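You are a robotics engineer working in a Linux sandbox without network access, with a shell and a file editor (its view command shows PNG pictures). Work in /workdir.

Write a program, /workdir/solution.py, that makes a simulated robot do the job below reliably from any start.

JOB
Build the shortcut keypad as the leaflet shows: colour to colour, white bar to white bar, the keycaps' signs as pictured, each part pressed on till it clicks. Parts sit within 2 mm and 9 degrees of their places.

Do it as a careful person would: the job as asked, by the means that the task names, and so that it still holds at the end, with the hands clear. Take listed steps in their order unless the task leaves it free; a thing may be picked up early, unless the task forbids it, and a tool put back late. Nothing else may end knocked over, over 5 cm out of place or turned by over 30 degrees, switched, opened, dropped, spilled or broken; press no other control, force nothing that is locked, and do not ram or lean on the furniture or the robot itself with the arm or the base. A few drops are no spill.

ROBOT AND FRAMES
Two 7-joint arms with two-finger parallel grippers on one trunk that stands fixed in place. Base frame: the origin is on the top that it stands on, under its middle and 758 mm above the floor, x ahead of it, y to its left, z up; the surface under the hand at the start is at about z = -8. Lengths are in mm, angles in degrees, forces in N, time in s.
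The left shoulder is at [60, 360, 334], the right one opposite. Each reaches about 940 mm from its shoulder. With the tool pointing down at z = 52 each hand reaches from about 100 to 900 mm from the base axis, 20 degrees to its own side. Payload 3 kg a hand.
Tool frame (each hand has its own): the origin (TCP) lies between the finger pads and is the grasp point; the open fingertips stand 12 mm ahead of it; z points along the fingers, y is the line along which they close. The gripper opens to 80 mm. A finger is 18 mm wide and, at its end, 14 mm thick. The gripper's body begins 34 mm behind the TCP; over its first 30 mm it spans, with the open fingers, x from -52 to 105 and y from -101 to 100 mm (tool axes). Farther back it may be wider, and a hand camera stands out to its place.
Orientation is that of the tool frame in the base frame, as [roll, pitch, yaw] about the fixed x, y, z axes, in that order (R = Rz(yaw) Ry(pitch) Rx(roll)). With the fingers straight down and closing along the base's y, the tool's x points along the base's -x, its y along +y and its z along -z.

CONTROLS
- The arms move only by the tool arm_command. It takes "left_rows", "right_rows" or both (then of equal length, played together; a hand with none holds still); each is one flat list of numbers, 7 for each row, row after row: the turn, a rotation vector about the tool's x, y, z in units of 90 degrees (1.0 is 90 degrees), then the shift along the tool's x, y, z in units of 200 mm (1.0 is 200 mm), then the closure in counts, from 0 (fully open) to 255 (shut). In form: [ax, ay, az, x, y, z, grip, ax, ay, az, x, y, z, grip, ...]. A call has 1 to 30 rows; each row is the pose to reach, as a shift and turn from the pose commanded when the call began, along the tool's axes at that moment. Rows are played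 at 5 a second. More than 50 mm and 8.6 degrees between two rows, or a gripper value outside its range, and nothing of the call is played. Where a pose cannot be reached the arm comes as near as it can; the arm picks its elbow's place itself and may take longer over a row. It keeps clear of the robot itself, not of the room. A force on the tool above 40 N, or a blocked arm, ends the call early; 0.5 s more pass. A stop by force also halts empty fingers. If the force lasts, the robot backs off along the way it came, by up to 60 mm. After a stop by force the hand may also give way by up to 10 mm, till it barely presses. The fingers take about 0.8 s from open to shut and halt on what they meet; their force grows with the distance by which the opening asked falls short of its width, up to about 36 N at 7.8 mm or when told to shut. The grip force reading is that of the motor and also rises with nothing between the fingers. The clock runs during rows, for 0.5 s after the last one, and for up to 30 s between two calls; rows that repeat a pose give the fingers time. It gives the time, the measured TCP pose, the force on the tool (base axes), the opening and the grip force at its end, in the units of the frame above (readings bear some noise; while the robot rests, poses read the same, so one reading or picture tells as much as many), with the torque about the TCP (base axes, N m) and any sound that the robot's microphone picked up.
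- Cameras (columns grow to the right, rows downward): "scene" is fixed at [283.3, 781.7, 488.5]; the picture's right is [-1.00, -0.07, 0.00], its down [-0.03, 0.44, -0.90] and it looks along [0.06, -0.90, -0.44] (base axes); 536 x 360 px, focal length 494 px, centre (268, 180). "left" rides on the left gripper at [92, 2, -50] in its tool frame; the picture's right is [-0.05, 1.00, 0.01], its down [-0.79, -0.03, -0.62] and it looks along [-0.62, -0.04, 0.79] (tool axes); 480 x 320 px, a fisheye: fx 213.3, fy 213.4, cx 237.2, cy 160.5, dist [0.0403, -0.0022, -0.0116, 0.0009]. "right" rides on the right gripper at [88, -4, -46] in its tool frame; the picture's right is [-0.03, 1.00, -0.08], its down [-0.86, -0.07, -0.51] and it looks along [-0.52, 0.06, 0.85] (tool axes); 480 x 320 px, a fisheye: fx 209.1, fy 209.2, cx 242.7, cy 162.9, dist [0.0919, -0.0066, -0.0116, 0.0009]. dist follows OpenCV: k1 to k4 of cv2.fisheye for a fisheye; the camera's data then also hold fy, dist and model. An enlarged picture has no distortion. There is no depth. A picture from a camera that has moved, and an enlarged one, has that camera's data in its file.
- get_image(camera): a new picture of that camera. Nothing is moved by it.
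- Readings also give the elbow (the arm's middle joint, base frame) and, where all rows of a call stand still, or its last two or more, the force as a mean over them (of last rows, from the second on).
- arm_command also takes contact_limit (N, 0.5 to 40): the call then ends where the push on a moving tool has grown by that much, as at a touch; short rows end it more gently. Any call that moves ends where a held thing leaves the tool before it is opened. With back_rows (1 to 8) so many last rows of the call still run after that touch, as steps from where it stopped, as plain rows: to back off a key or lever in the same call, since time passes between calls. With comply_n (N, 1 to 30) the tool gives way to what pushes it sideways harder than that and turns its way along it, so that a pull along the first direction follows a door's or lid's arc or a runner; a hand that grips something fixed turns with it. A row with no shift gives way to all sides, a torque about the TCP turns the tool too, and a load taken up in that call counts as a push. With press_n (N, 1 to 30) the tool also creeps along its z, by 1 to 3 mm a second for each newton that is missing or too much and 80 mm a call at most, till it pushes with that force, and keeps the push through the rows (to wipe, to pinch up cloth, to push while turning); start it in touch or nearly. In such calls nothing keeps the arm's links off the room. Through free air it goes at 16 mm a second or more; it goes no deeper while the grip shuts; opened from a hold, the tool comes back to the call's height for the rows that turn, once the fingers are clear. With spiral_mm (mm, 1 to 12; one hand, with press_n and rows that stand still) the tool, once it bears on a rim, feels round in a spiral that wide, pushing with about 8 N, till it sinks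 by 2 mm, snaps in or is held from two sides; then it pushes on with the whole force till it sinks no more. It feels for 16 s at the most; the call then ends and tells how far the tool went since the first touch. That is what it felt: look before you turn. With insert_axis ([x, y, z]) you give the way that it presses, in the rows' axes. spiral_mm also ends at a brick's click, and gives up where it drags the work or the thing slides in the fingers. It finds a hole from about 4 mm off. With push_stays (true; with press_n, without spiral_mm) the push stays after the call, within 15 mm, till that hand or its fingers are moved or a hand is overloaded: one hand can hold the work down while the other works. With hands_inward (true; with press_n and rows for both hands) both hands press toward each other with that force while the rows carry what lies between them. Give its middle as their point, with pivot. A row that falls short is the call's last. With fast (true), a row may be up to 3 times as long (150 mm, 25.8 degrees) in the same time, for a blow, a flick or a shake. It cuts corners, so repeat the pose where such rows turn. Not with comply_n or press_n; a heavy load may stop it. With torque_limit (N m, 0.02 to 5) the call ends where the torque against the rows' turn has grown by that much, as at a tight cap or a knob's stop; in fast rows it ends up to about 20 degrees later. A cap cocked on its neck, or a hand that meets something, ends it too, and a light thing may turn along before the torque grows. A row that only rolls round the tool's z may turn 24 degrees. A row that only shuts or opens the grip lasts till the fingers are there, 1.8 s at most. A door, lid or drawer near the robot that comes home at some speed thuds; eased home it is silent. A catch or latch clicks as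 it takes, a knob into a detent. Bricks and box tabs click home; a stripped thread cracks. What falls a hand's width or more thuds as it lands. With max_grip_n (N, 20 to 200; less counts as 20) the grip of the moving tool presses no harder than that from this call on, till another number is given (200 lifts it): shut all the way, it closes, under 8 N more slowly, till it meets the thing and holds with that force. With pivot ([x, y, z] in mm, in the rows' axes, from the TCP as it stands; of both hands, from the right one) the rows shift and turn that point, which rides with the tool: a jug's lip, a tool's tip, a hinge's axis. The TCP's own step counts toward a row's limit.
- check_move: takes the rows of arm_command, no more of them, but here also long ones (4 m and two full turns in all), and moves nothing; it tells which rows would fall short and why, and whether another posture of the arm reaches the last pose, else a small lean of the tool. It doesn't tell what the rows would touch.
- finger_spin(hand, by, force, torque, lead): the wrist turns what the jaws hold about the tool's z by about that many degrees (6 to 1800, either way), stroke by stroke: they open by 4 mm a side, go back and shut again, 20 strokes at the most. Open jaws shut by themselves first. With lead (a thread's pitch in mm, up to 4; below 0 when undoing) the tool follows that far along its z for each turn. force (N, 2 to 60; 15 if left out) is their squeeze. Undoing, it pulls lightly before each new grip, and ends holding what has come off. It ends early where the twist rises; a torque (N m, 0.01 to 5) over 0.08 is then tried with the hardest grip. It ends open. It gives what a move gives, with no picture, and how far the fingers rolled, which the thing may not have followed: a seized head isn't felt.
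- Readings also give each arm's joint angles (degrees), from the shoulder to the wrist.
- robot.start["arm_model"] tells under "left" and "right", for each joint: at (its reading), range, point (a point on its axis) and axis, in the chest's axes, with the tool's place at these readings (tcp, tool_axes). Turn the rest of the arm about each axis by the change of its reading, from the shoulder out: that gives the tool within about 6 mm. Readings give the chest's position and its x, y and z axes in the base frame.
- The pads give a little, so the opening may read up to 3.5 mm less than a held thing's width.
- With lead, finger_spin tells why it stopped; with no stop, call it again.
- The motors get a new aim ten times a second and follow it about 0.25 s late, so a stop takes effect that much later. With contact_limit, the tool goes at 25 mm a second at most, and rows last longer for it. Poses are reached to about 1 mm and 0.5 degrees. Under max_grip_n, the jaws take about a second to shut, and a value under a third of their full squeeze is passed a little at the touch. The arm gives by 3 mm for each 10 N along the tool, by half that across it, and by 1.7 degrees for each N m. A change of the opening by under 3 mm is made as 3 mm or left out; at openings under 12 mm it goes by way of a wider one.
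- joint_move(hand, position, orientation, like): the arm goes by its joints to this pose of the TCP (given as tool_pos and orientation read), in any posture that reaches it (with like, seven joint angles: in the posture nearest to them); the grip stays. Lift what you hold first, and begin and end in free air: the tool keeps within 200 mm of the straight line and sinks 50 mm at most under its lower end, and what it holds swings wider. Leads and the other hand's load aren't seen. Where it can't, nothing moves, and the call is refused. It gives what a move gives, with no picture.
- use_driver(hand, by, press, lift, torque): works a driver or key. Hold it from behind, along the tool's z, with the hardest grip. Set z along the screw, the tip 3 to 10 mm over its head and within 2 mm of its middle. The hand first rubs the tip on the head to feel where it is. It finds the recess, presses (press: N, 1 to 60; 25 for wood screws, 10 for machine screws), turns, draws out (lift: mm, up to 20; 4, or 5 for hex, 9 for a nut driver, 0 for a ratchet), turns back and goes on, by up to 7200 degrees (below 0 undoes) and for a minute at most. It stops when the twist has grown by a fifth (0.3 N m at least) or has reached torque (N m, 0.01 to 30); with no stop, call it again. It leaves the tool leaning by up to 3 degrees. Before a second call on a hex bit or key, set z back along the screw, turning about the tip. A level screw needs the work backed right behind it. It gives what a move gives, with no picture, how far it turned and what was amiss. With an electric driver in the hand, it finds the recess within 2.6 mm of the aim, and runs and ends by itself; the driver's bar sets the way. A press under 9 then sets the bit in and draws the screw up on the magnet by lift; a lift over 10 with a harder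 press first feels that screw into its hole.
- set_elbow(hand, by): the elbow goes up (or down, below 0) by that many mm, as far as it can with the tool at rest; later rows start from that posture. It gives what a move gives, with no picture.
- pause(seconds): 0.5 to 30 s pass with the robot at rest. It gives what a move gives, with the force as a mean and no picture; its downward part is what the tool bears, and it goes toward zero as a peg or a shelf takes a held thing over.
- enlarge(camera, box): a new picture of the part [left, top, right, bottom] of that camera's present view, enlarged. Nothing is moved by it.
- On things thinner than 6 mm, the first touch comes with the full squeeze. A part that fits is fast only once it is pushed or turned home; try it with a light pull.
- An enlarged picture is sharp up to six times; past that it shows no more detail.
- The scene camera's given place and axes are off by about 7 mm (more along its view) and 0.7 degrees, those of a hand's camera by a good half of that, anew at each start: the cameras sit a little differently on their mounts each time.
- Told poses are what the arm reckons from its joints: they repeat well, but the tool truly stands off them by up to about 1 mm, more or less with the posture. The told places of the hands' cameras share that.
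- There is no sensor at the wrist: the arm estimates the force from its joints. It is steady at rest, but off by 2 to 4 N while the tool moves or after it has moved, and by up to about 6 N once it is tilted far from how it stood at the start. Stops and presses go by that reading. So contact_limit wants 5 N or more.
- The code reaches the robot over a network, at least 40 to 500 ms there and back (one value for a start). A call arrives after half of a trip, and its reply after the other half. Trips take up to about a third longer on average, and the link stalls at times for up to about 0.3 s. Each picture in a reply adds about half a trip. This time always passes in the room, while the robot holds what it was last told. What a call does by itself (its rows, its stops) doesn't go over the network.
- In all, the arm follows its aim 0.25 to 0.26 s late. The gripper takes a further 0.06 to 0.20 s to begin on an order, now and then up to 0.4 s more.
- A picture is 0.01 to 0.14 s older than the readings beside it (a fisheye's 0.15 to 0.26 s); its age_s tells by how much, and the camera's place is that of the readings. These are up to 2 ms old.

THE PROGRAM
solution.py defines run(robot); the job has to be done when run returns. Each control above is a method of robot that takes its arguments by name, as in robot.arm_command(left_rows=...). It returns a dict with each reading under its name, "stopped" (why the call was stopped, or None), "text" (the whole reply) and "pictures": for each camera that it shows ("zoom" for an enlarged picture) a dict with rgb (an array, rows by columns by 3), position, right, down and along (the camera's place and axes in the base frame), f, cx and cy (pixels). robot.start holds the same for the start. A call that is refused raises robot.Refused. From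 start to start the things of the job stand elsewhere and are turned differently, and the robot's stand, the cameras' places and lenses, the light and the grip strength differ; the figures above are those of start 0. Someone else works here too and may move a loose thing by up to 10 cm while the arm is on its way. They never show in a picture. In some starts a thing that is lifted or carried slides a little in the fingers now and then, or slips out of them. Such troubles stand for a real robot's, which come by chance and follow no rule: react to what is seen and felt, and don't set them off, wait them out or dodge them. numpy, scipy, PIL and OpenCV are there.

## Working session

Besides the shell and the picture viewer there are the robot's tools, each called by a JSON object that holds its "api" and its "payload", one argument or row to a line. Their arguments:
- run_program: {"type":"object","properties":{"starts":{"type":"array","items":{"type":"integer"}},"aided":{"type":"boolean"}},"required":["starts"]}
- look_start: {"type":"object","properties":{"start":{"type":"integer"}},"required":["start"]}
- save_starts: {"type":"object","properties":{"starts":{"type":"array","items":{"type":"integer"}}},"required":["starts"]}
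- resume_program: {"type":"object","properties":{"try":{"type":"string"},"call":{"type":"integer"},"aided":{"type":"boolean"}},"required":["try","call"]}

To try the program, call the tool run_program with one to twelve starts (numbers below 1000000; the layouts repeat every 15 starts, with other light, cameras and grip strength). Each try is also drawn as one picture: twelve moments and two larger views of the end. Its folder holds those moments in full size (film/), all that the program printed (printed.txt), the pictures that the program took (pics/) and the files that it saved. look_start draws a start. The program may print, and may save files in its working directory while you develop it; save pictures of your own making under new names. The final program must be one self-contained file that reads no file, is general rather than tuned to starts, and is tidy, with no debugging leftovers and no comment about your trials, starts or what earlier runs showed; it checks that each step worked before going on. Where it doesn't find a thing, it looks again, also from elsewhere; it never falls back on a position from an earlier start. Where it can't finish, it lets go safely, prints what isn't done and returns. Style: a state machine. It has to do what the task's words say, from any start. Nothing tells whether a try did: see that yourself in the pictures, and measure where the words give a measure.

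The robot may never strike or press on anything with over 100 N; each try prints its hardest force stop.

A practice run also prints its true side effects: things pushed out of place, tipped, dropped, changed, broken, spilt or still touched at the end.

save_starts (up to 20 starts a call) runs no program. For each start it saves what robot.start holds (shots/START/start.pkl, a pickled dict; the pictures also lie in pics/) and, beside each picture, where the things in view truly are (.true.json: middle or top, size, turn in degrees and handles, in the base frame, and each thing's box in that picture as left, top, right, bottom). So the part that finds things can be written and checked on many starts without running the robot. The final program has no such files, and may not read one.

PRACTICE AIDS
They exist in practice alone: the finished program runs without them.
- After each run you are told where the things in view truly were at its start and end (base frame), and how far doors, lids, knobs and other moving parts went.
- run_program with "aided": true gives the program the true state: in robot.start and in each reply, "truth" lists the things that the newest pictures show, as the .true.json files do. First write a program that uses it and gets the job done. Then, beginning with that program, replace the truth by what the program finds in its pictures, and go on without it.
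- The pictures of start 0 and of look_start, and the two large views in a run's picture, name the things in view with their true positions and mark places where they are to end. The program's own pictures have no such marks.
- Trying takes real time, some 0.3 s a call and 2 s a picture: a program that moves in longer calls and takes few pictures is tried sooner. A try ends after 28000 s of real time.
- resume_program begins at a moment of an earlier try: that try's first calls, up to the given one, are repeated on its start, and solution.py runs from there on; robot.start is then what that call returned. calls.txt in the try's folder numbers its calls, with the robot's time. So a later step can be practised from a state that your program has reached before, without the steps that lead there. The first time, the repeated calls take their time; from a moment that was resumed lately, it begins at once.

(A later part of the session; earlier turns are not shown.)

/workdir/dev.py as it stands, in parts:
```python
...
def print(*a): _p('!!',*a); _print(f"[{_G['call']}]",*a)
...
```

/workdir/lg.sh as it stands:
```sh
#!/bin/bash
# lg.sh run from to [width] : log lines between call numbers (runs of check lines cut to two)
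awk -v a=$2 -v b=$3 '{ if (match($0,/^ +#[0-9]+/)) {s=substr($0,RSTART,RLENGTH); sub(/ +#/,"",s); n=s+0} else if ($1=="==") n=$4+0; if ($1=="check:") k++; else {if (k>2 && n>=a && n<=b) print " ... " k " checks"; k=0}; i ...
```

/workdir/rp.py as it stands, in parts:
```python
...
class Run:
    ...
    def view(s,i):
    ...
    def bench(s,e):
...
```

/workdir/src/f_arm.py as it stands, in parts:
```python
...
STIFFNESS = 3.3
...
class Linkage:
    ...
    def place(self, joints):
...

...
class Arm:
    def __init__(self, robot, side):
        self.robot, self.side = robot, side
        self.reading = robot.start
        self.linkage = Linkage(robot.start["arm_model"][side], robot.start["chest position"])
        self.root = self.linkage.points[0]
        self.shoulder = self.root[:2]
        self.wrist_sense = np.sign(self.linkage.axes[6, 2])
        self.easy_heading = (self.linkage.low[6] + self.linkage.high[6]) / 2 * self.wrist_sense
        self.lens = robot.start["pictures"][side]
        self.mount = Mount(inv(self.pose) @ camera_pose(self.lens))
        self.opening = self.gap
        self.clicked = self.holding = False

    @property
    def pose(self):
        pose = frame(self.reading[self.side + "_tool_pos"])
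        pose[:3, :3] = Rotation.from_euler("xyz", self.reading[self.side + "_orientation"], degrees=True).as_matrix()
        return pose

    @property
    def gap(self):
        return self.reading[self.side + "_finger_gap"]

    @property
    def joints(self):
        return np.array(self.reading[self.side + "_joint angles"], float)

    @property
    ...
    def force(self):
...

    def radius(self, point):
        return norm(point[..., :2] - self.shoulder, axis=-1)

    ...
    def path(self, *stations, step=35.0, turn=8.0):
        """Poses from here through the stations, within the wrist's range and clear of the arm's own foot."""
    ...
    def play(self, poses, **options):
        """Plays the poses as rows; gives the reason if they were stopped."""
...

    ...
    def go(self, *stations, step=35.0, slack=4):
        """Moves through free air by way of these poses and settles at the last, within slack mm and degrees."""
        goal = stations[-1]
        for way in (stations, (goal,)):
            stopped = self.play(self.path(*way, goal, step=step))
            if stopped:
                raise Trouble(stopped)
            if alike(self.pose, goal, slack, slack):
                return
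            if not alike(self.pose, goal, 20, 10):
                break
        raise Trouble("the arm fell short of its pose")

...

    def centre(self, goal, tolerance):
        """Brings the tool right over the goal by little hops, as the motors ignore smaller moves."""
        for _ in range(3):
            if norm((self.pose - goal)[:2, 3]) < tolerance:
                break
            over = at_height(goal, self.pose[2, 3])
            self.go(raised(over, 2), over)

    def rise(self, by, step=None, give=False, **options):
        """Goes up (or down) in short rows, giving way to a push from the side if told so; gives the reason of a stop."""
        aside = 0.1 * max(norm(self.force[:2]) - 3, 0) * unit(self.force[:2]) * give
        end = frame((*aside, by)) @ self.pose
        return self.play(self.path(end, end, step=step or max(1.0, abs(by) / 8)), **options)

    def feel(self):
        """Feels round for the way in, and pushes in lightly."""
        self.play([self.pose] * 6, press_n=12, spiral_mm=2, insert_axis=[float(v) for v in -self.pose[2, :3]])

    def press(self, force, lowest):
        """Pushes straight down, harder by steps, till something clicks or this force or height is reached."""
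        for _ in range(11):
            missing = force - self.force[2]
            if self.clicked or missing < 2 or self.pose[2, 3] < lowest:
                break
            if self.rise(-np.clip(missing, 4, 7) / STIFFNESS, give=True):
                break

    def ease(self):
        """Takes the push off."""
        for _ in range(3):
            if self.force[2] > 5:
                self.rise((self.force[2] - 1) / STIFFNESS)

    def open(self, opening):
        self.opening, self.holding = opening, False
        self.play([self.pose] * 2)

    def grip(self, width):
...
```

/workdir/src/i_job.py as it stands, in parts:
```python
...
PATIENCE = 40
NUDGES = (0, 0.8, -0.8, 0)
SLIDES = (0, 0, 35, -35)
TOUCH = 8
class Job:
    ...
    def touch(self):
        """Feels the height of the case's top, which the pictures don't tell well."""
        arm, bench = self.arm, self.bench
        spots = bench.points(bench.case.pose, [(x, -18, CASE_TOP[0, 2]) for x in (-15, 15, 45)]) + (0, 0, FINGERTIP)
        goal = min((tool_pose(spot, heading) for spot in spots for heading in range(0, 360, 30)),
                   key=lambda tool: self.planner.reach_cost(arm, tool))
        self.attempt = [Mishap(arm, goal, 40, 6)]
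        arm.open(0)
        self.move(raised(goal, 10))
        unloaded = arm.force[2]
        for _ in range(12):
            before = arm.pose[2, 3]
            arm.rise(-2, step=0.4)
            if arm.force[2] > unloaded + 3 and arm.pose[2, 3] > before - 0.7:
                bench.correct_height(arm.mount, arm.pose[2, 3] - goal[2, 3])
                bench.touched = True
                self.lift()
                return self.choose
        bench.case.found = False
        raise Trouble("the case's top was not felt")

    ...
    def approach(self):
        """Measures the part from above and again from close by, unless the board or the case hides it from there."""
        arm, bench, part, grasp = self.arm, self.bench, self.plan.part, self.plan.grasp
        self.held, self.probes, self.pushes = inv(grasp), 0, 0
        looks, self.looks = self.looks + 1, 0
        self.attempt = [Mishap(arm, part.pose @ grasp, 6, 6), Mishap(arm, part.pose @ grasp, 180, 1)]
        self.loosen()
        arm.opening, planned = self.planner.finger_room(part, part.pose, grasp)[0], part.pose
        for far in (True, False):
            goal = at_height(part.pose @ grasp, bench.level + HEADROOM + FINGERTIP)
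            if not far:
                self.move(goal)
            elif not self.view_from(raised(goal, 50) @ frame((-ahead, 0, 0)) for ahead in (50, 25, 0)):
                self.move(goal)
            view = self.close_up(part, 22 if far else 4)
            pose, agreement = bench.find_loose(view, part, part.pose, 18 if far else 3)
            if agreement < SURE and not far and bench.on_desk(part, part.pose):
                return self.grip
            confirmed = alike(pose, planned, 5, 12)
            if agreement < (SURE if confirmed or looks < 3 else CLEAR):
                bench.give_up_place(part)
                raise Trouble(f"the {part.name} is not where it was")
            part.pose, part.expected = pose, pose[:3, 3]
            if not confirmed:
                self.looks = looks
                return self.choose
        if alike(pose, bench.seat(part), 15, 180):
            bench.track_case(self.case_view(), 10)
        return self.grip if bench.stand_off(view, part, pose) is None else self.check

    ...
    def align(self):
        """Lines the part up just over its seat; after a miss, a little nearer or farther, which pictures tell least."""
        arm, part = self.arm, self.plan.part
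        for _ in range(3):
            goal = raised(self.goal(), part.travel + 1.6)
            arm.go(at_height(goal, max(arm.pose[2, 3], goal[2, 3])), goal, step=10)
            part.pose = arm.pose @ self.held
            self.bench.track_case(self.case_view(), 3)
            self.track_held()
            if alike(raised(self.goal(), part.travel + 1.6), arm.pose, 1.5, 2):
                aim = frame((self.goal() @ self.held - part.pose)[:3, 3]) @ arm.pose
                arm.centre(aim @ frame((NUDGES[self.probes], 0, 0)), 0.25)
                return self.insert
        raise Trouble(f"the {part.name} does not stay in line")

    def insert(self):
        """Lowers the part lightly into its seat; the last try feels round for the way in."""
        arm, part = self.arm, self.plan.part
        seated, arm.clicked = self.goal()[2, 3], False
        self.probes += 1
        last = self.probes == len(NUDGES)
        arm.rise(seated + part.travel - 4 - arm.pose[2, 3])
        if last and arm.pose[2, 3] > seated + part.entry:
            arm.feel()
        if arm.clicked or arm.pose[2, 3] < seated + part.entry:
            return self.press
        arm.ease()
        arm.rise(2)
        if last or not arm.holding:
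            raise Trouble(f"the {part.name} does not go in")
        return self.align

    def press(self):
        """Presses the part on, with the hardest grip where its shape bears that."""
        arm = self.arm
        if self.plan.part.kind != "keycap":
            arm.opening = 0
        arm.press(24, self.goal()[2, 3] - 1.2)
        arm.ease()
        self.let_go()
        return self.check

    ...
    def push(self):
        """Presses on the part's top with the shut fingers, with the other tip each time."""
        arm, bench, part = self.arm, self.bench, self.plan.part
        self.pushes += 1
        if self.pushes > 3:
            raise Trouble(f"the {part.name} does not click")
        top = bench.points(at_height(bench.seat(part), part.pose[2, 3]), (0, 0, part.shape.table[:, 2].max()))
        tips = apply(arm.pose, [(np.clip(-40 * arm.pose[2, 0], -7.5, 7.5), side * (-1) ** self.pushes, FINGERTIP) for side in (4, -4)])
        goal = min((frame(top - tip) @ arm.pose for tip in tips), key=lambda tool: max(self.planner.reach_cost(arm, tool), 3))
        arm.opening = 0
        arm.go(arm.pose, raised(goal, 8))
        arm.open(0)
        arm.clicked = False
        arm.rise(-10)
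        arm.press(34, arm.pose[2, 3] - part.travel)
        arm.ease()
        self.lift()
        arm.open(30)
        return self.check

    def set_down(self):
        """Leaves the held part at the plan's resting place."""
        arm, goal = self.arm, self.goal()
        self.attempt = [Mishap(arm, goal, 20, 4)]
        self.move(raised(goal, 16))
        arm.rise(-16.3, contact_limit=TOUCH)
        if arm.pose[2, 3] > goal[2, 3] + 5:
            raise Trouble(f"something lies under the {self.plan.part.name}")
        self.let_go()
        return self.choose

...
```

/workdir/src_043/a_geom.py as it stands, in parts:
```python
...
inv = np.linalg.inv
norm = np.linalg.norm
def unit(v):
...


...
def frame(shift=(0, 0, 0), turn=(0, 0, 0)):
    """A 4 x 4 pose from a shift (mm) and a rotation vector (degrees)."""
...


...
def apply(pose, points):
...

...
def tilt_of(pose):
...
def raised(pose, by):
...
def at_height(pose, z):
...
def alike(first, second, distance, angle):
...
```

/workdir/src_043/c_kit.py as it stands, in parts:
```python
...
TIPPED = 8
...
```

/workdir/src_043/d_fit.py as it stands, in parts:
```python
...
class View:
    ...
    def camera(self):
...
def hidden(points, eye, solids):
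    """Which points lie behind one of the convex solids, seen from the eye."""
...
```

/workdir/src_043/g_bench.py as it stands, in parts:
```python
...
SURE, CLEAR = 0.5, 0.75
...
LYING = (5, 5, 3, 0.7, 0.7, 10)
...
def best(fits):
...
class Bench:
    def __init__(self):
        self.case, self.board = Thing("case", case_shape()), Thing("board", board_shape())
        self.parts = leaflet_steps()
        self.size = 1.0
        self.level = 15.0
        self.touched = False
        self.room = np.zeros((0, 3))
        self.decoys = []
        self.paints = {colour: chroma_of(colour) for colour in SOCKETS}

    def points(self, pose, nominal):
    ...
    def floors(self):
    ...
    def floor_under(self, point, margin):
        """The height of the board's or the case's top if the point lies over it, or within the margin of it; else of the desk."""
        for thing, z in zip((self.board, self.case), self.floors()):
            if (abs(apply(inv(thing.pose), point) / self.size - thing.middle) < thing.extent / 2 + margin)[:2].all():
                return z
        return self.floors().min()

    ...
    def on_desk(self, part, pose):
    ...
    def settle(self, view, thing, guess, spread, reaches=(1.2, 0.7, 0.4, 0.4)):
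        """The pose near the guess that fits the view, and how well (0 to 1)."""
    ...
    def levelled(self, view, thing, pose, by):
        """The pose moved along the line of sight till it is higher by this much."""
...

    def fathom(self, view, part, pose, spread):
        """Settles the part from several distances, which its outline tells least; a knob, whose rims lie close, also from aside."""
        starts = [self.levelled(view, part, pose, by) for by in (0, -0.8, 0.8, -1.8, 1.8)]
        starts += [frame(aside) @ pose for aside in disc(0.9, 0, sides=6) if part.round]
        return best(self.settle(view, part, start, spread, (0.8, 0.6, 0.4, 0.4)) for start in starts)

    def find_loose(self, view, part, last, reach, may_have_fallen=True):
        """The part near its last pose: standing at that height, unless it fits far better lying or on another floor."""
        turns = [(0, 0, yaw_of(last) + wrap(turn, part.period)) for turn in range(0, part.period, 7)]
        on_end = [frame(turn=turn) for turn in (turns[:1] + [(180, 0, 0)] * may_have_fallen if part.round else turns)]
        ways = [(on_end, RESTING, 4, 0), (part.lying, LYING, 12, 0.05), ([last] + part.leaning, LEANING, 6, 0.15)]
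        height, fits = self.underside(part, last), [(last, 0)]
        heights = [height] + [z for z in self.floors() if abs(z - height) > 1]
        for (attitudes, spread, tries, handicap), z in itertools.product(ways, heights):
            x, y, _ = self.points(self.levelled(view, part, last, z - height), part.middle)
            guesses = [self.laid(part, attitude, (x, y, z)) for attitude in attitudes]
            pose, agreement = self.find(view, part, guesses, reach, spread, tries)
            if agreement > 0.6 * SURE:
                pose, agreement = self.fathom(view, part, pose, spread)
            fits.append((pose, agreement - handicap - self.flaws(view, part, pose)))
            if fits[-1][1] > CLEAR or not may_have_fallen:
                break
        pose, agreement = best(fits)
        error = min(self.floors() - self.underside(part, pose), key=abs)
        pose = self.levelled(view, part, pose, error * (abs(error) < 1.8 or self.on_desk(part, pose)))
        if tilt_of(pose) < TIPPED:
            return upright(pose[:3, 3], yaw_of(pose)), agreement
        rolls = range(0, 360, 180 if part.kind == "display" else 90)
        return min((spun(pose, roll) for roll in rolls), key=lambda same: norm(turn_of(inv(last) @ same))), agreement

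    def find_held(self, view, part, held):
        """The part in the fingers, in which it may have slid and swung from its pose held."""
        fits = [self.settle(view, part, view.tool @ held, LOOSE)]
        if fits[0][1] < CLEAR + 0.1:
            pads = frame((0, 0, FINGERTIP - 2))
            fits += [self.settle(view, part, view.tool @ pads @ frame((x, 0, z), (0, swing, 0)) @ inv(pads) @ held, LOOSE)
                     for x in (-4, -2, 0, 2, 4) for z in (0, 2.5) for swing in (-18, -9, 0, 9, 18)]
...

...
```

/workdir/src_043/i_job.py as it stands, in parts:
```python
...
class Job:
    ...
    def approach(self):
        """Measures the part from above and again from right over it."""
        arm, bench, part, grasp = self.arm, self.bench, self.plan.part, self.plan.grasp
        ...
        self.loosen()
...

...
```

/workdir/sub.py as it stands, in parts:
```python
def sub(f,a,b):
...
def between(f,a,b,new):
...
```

```bash
cd /workdir && grep "PART" runs/045_start108/log.txt | sed -e 's/  */ /g' -e 's/\]\[.*//' | tr '\n' ';'; ./lg.sh 045_start108 99 106 200; for r in runs/0{36,38,42,45}*; do echo -n "$r: "; grep -m15 PART $r/log.txt | grep False | awk '{printf "%s %s, ",$2,$3}'; echo; done | grep ","
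```

```text
 PART display True [ 447.19 -470.04 16.72; PART yellow switch True [ 335.1 -411.78 23.24; PART green switch True [ 370.93 -310.23 16.72; PART red switch True [ 308.04 -315.64 16.72; PART purple switch True [ 434.08 -343.74 16.72; PART orange switch True [ 332.05 -442.75 16.72; PART blue switch True [ 324.83 -372.19 20.2 ; PART yellow keycap True [ 429.8 -292.13 19.09; PART green keycap True [ 451.37 -413.35 16.72; PART red keycap True [ 417.71 -397.96 16.71; PART purple keycap True [ 379.2 -376.72 19.78; PART orange keycap True [ 370.5 -344.95 12.8 ; PART blue keycap True [ 385.4 -432.99 19.02; PART knob True [ 339.07 -476.57 18.76; PART knob True [ 405.5 -480.74 16.72; #99 3r [447.3, -470.0, 58.3] Fz 0.1 gap 40.1 
== set_down call 99 t=146 real=168 right display
 #101 13r [336.9, -336.0, 52.9] Fz 0.1 gap 40.1 [ 98 26 -69 167 84 24 -142]
 #102 joint_move [ 82 14 -57 168 74 12 -137] [145.2, -250.0, 628.9] 
 #103 9r {'contact_limit': 8} [337.1, -336.0, 39.2] Fz 1.9 gap 40.1 ['stopped in row 8 (right hand): the force on the tool changed by as much as was asked; the commanded pose now l'] [ 77 19 -50 166 8
 #104 2r [337.1, -336.0, 39.3] Fz 0.3 gap 50.0 
 #105 3r [336.6, -336.1, 57.9] Fz 0.5 gap 50.0 
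== change_arm call 105 t=158 real=188 right display
runs/036_start74: knob False, 
runs/038_start74: knob False, 
```

```bash
cd /workdir && cp -r src src_045 && cat > e.py <<'EOF'
from sub import *
f='src/f_arm.py'
sub(f,'''        self.opening = self.gap
''','''        self.opening, self.unloaded = self.gap, self.force
''')
sub(f,'''    def radius(self, point):''','''    @property
    def give(self):
        """The step aside that takes off a push from the side."""
        push = (self.force - self.unloaded)[:2]
        return 0.13 * max(norm(push) - 0.7, 0) * unit(push)

    def radius(self, point):''')
sub(f,'''            if alike(self.pose, goal, slack, slack):
                return
''','''            if alike(self.pose, goal, slack, slack):
                self.unloaded = self.force
                return
''')
between(f,"    def centre(self","    def feel(",'''    def centre(self, goal, tolerance):
        """Brings the tool right over the goal by little hops, as the joints stick at small moves and then overshoot."""
        for hop in range(8):
            error = np.r_[(self.pose - goal)[:2, 3], 0]
            if norm(error) < tolerance + 0.05 * hop:
                break
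            over = frame(0.45 * error * (hop > 0)) @ at_height(goal, self.pose[2, 3])
            self.go(raised(over, 2), over)

    def rise(self, by, aside=(0, 0), step=None, **options):
        """Goes up (or down) in short rows; gives the reason of a stop."""
        end = frame((*aside, by)) @ self.pose
        return self.play(self.path(end, end, step=step or max(1.0, abs(by) / 8)), **options)

''')
between(f,"    def press(self","    def open(",'''    def press(self, force, lowest):
        """Pushes straight down, harder by steps, till something clicks or this force or height is reached; then eases off."""
        given = np.zeros(2)
        for _ in range(13):
            missing = force - self.force[2]
            if self.clicked or missing < 2 or self.pose[2, 3] < lowest:
                break
            given += self.give
            if self.rise(-np.clip(missing, 4, 7) / STIFFNESS, self.give):
                break
        self.ease(-given)

    def ease(self, back=(0, 0)):
        """Takes the push off, with this step back from giving way."""
        for aside in (back, (0, 0), (0, 0)):
            if self.force[2] > self.unloaded[2] + 4.5:
                self.rise((self.force[2] - self.unloaded[2] - 1) / STIFFNESS, aside)

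''')
f='src/i_job.py'
sub(f,'''        unloaded = arm.force[2]
''','')
sub(f,"arm.force[2] > unloaded + 3","arm.force[2] > arm.unloaded[2] + 3")
sub(f,'''                arm.centre(aim @ frame((NUDGES[self.probes], 0, 0)), 0.25)''','''                arm.centre(aim @ frame((NUDGES[self.probes] - ROUNDED * (part.kind == "keycap"), 0, 0)), 0.25)''')
sub(f,'''NUDGES = (0, 0.8, -0.8, 0)
''','''NUDGES = (0, 0, 0.7, -0.7, 0)
ROUNDED = 0.4  # by so much its rounded edges make a held keycap seem farther from the camera
''')
between(f,'''        """Lowers the part lightly into its seat;''','''        if last and arm.pose''','''        """Lowers the part lightly into its seat, giving way to the bevels; the last try feels round for the way in."""
        arm, part = self.arm, self.plan.part
        entered, arm.clicked = self.goal()[2, 3] + part.entry, False
        self.probes += 1
        last = self.probes == len(NUDGES)
        arm.rise(entered - 1.2 - arm.pose[2, 3])
        for _ in range(4):
            if arm.pose[2, 3] > entered:
                arm.rise(-np.clip((arm.unloaded[2] + TOUCH - arm.force[2]) / STIFFNESS, 0, 0.6), arm.give)
''')
sub(f,"if last and arm.pose[2, 3] > seated + part.entry:","if last and arm.pose[2, 3] > entered:")
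sub(f,"arm.pose[2, 3] < seated + part.entry:","arm.pose[2, 3] <= entered:")
sub(f,'''        arm.press(24, self.goal()[2, 3] - 1.2)
        arm.ease()
''','''        arm.press(24, self.goal()[2, 3] - 1.2)
''')
sub(f,'''        arm.press(34, arm.pose[2, 3] - part.travel)
        arm.ease()
''','''        arm.press(35, arm.pose[2, 3] - part.travel)
''')
sub(f,'''        """Measures the part from above and again from close by, unless the board or the case hides it from there."""''',
'''        """Measures the part from above and again from right over it."""''')
sub(f,'''            pose, agreement = bench.find_loose(view, part, part.pose, 18 if far else 3)
            if agreement < SURE and not far and bench.on_desk(part, part.pose):
                return self.grip
''','''            pose, agreement = bench.find_again(view, part, 18 if far else 3)
''')
sub(f,'''        """Leaves the held part at the plan's resting place."""
        arm, goal = self.arm, self.goal()
''','''        """Leaves the held part at the plan's resting place; if it touches early there and elsewhere, it has slid."""
        arm, goal = self.arm, self.goal()
        self.probes += 1 + (tilt_of(self.plan.rest) > TIPPED)
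''')
sub(f,"if arm.pose[2, 3] > goal[2, 3] + 5:","if arm.pose[2, 3] > goal[2, 3] + 2.4 * self.probes:")
f='src/g_bench.py'
sub(f,'''        self.decoys = []
''','''        self.decoys, self.certain = [], None
''')
sub(f,'''        pose, agreement = best(fits)
        error = min(self.floors() - self.underside(part, pose), key=abs)
        pose = self.levelled(view, part, pose, error * (abs(error) < 1.8 or self.on_desk(part, pose)))
''','''        pose, agreement = best(fits)
        pose = self.grounded(view, part, pose) if may_have_fallen else self.levelled(view, part, pose, height - pose[2, 3])
''')
sub(f,'''    def fathom(self''','''    def grounded(self, view, part, pose):
        """The pose put on the floor under it, or on another, if the view leaves that much doubt about its height."""
        middle, underside = self.points(pose, part.middle), self.underside(part, pose)
        error = self.floor_under(middle, 0) - underside
        if abs(error) > 0.02 * norm(middle - view.camera[:3, 3]):
            error = min(self.floors() - underside, key=abs)
            error *= abs(error) < 1.8 or self.on_desk(part, pose)
        return self.levelled(view, part, pose, error)

    def fathom(self''')
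sub(f,'''            if (abs(apply(inv(thing.pose), point)''','''            if thing.pose is None or (abs(apply(inv(thing.pose), point)''')
sub(f,'''    def find_held(self''','''    def find_again(self, view, part, reach):
        """Like find_loose; but a pose that was seen clearly holds against a view in which the part is dim or half hidden."""
        pose, agreement = self.find_loose(view, part, part.pose, reach)
        if agreement > CLEAR - 0.05:
            self.certain = pose
        elif part.pose is self.certain and not (agreement > SURE and alike(pose, part.pose, 5, 12)):
            if self.settle(view, part, part.pose, LYING)[1] > max(agreement, SURE) - 0.2:
                return part.pose, CLEAR
        return pose, agreement

    def find_held(self''')
EOF
python e.py && ./mk.sh x1.py && grep -n "rise(" src/*.py | grep -v "def " | cut -c1-150; cat > t42.py <<'EOF'
exec(open('ld.py').read())
r=Run('045_start105')
for e in r.log:
    if e['view'] in (76,78,88):
        b,t=r.bench(e); v=r.view(e['view']); b.board.pose=next(x for x in r.log if x['name']=='board')['pose']; b.certain=t.pose
        print(e['view'],e['q'],b.settle(v,t,t.pose,LYING)[1],b.find_again(v,t,3)[1])
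EOF
python t42.py; grep -n "def unit" -A4 src/a_geom.py
```

```text
2070 solution.py
src/f_arm.py:224:            if self.rise(-np.clip(missing, 4, 7) / STIFFNESS, self.give):
src/f_arm.py:232:                self.rise((self.force[2] - self.unloaded[2] - 1) / STIFFNESS, aside)
src/i_job.py:286:            arm.rise(-2, step=0.4)
src/i_job.py:303:        if arm.rise(goal[2, 3] - arm.pose[2, 3], contact_limit=TOUCH):
src/i_job.py:380:        arm.rise(goal[2, 3] - arm.pose[2, 3], contact_limit=TOUCH)
src/i_job.py:430:        arm.rise(entered - 1.2 - arm.pose[2, 3])
src/i_job.py:433:                arm.rise(-np.clip((arm.unloaded[2] + TOUCH - arm.force[2]) / STIFFNESS, 0, 0.6), arm.give)
src/i_job.py:439:        arm.rise(2)
src/i_job.py:486:        arm.rise(-10)
src/i_job.py:498:        arm.rise(-16.3, contact_limit=TOUCH)
src/i_job.py:525:            arm.rise(self.bench.level - 20 - arm.pose[2, 3], contact_limit=TOUCH)
src/i_job.py:527:        arm.rise(max(self.bench.level + 110 - arm.pose[2, 3], 0), step=20)
76 0.5633120231800083 0.7598452337895965 0.75
78 0.5144523537914808 0.7736378803555252 0.75
88 0.4573920029875187 0.6577486780774296 0.75
20:def unit(v):
21-    v = np.asarray(v, float)
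22-    return v / np.maximum(np.linalg.norm(v, axis=-1, keepdims=True), 1e-9)
23-
24-
```

```bash
cd /workdir && ls && wc -l src/*.py && cat mk.sh && cat x1.py
```

```text
__pycache__
ba.py
br.sh
cal13.npy
cal13.pkl
dev.py
e.py
exp1.py
exp2.py
k1.py
ld.py
lg.sh
lib0.py
m1.py
m2.py
meas.py
meas_case.py
mk.sh
mont.py
off.py
pics
pm.py
rect.py
rp.py
runs
shots
sm.sh
solution.py
solution_040.py
src
src_023
src_031
src_036
src_041
src_043
src_045
start0
sub.py
survey.py
t1.py
t10.py
t11.py
t12.py
t13.py
t14.py
t15.py
t16.py
t17.py
t18.py
t19.py
t2.py
t20.py
t21.py
t22.py
t23.py
t24.py
t25.py
t26.py
t27.py
t28.py
t29.py
t3.py
t30.py
t31.py
t32.py
t33.py
t34.py
t35.py
t36.py
t37.py
t38.py
t39.py
t4.py
t40.py
t41.py
t42.py
t5.py
t6.py
t7.py
t8.py
t9.py
tab.py
v
views13.pkl
x1.py
x2.py
x3.py
x4.py
x5.py
x6.py
x7.py
x8.py
    84 src/a_geom.py
    91 src/b_shape.py
   135 src/c_kit.py
   223 src/d_fit.py
   112 src/e_spot.py
   268 src/f_arm.py
   279 src/g_bench.py
   251 src/h_plan.py
   533 src/i_job.py
  1976 total
#!/bin/sh
cd /workdir; if [ "$1" = final ]; then cat src/[a-z]_*.py > solution.py; else cat src/[a-z]_*.py dev.py $1 > solution.py; fi; python -m py_compile solution.py && wc -l solution.py
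PATIENCE=16
```

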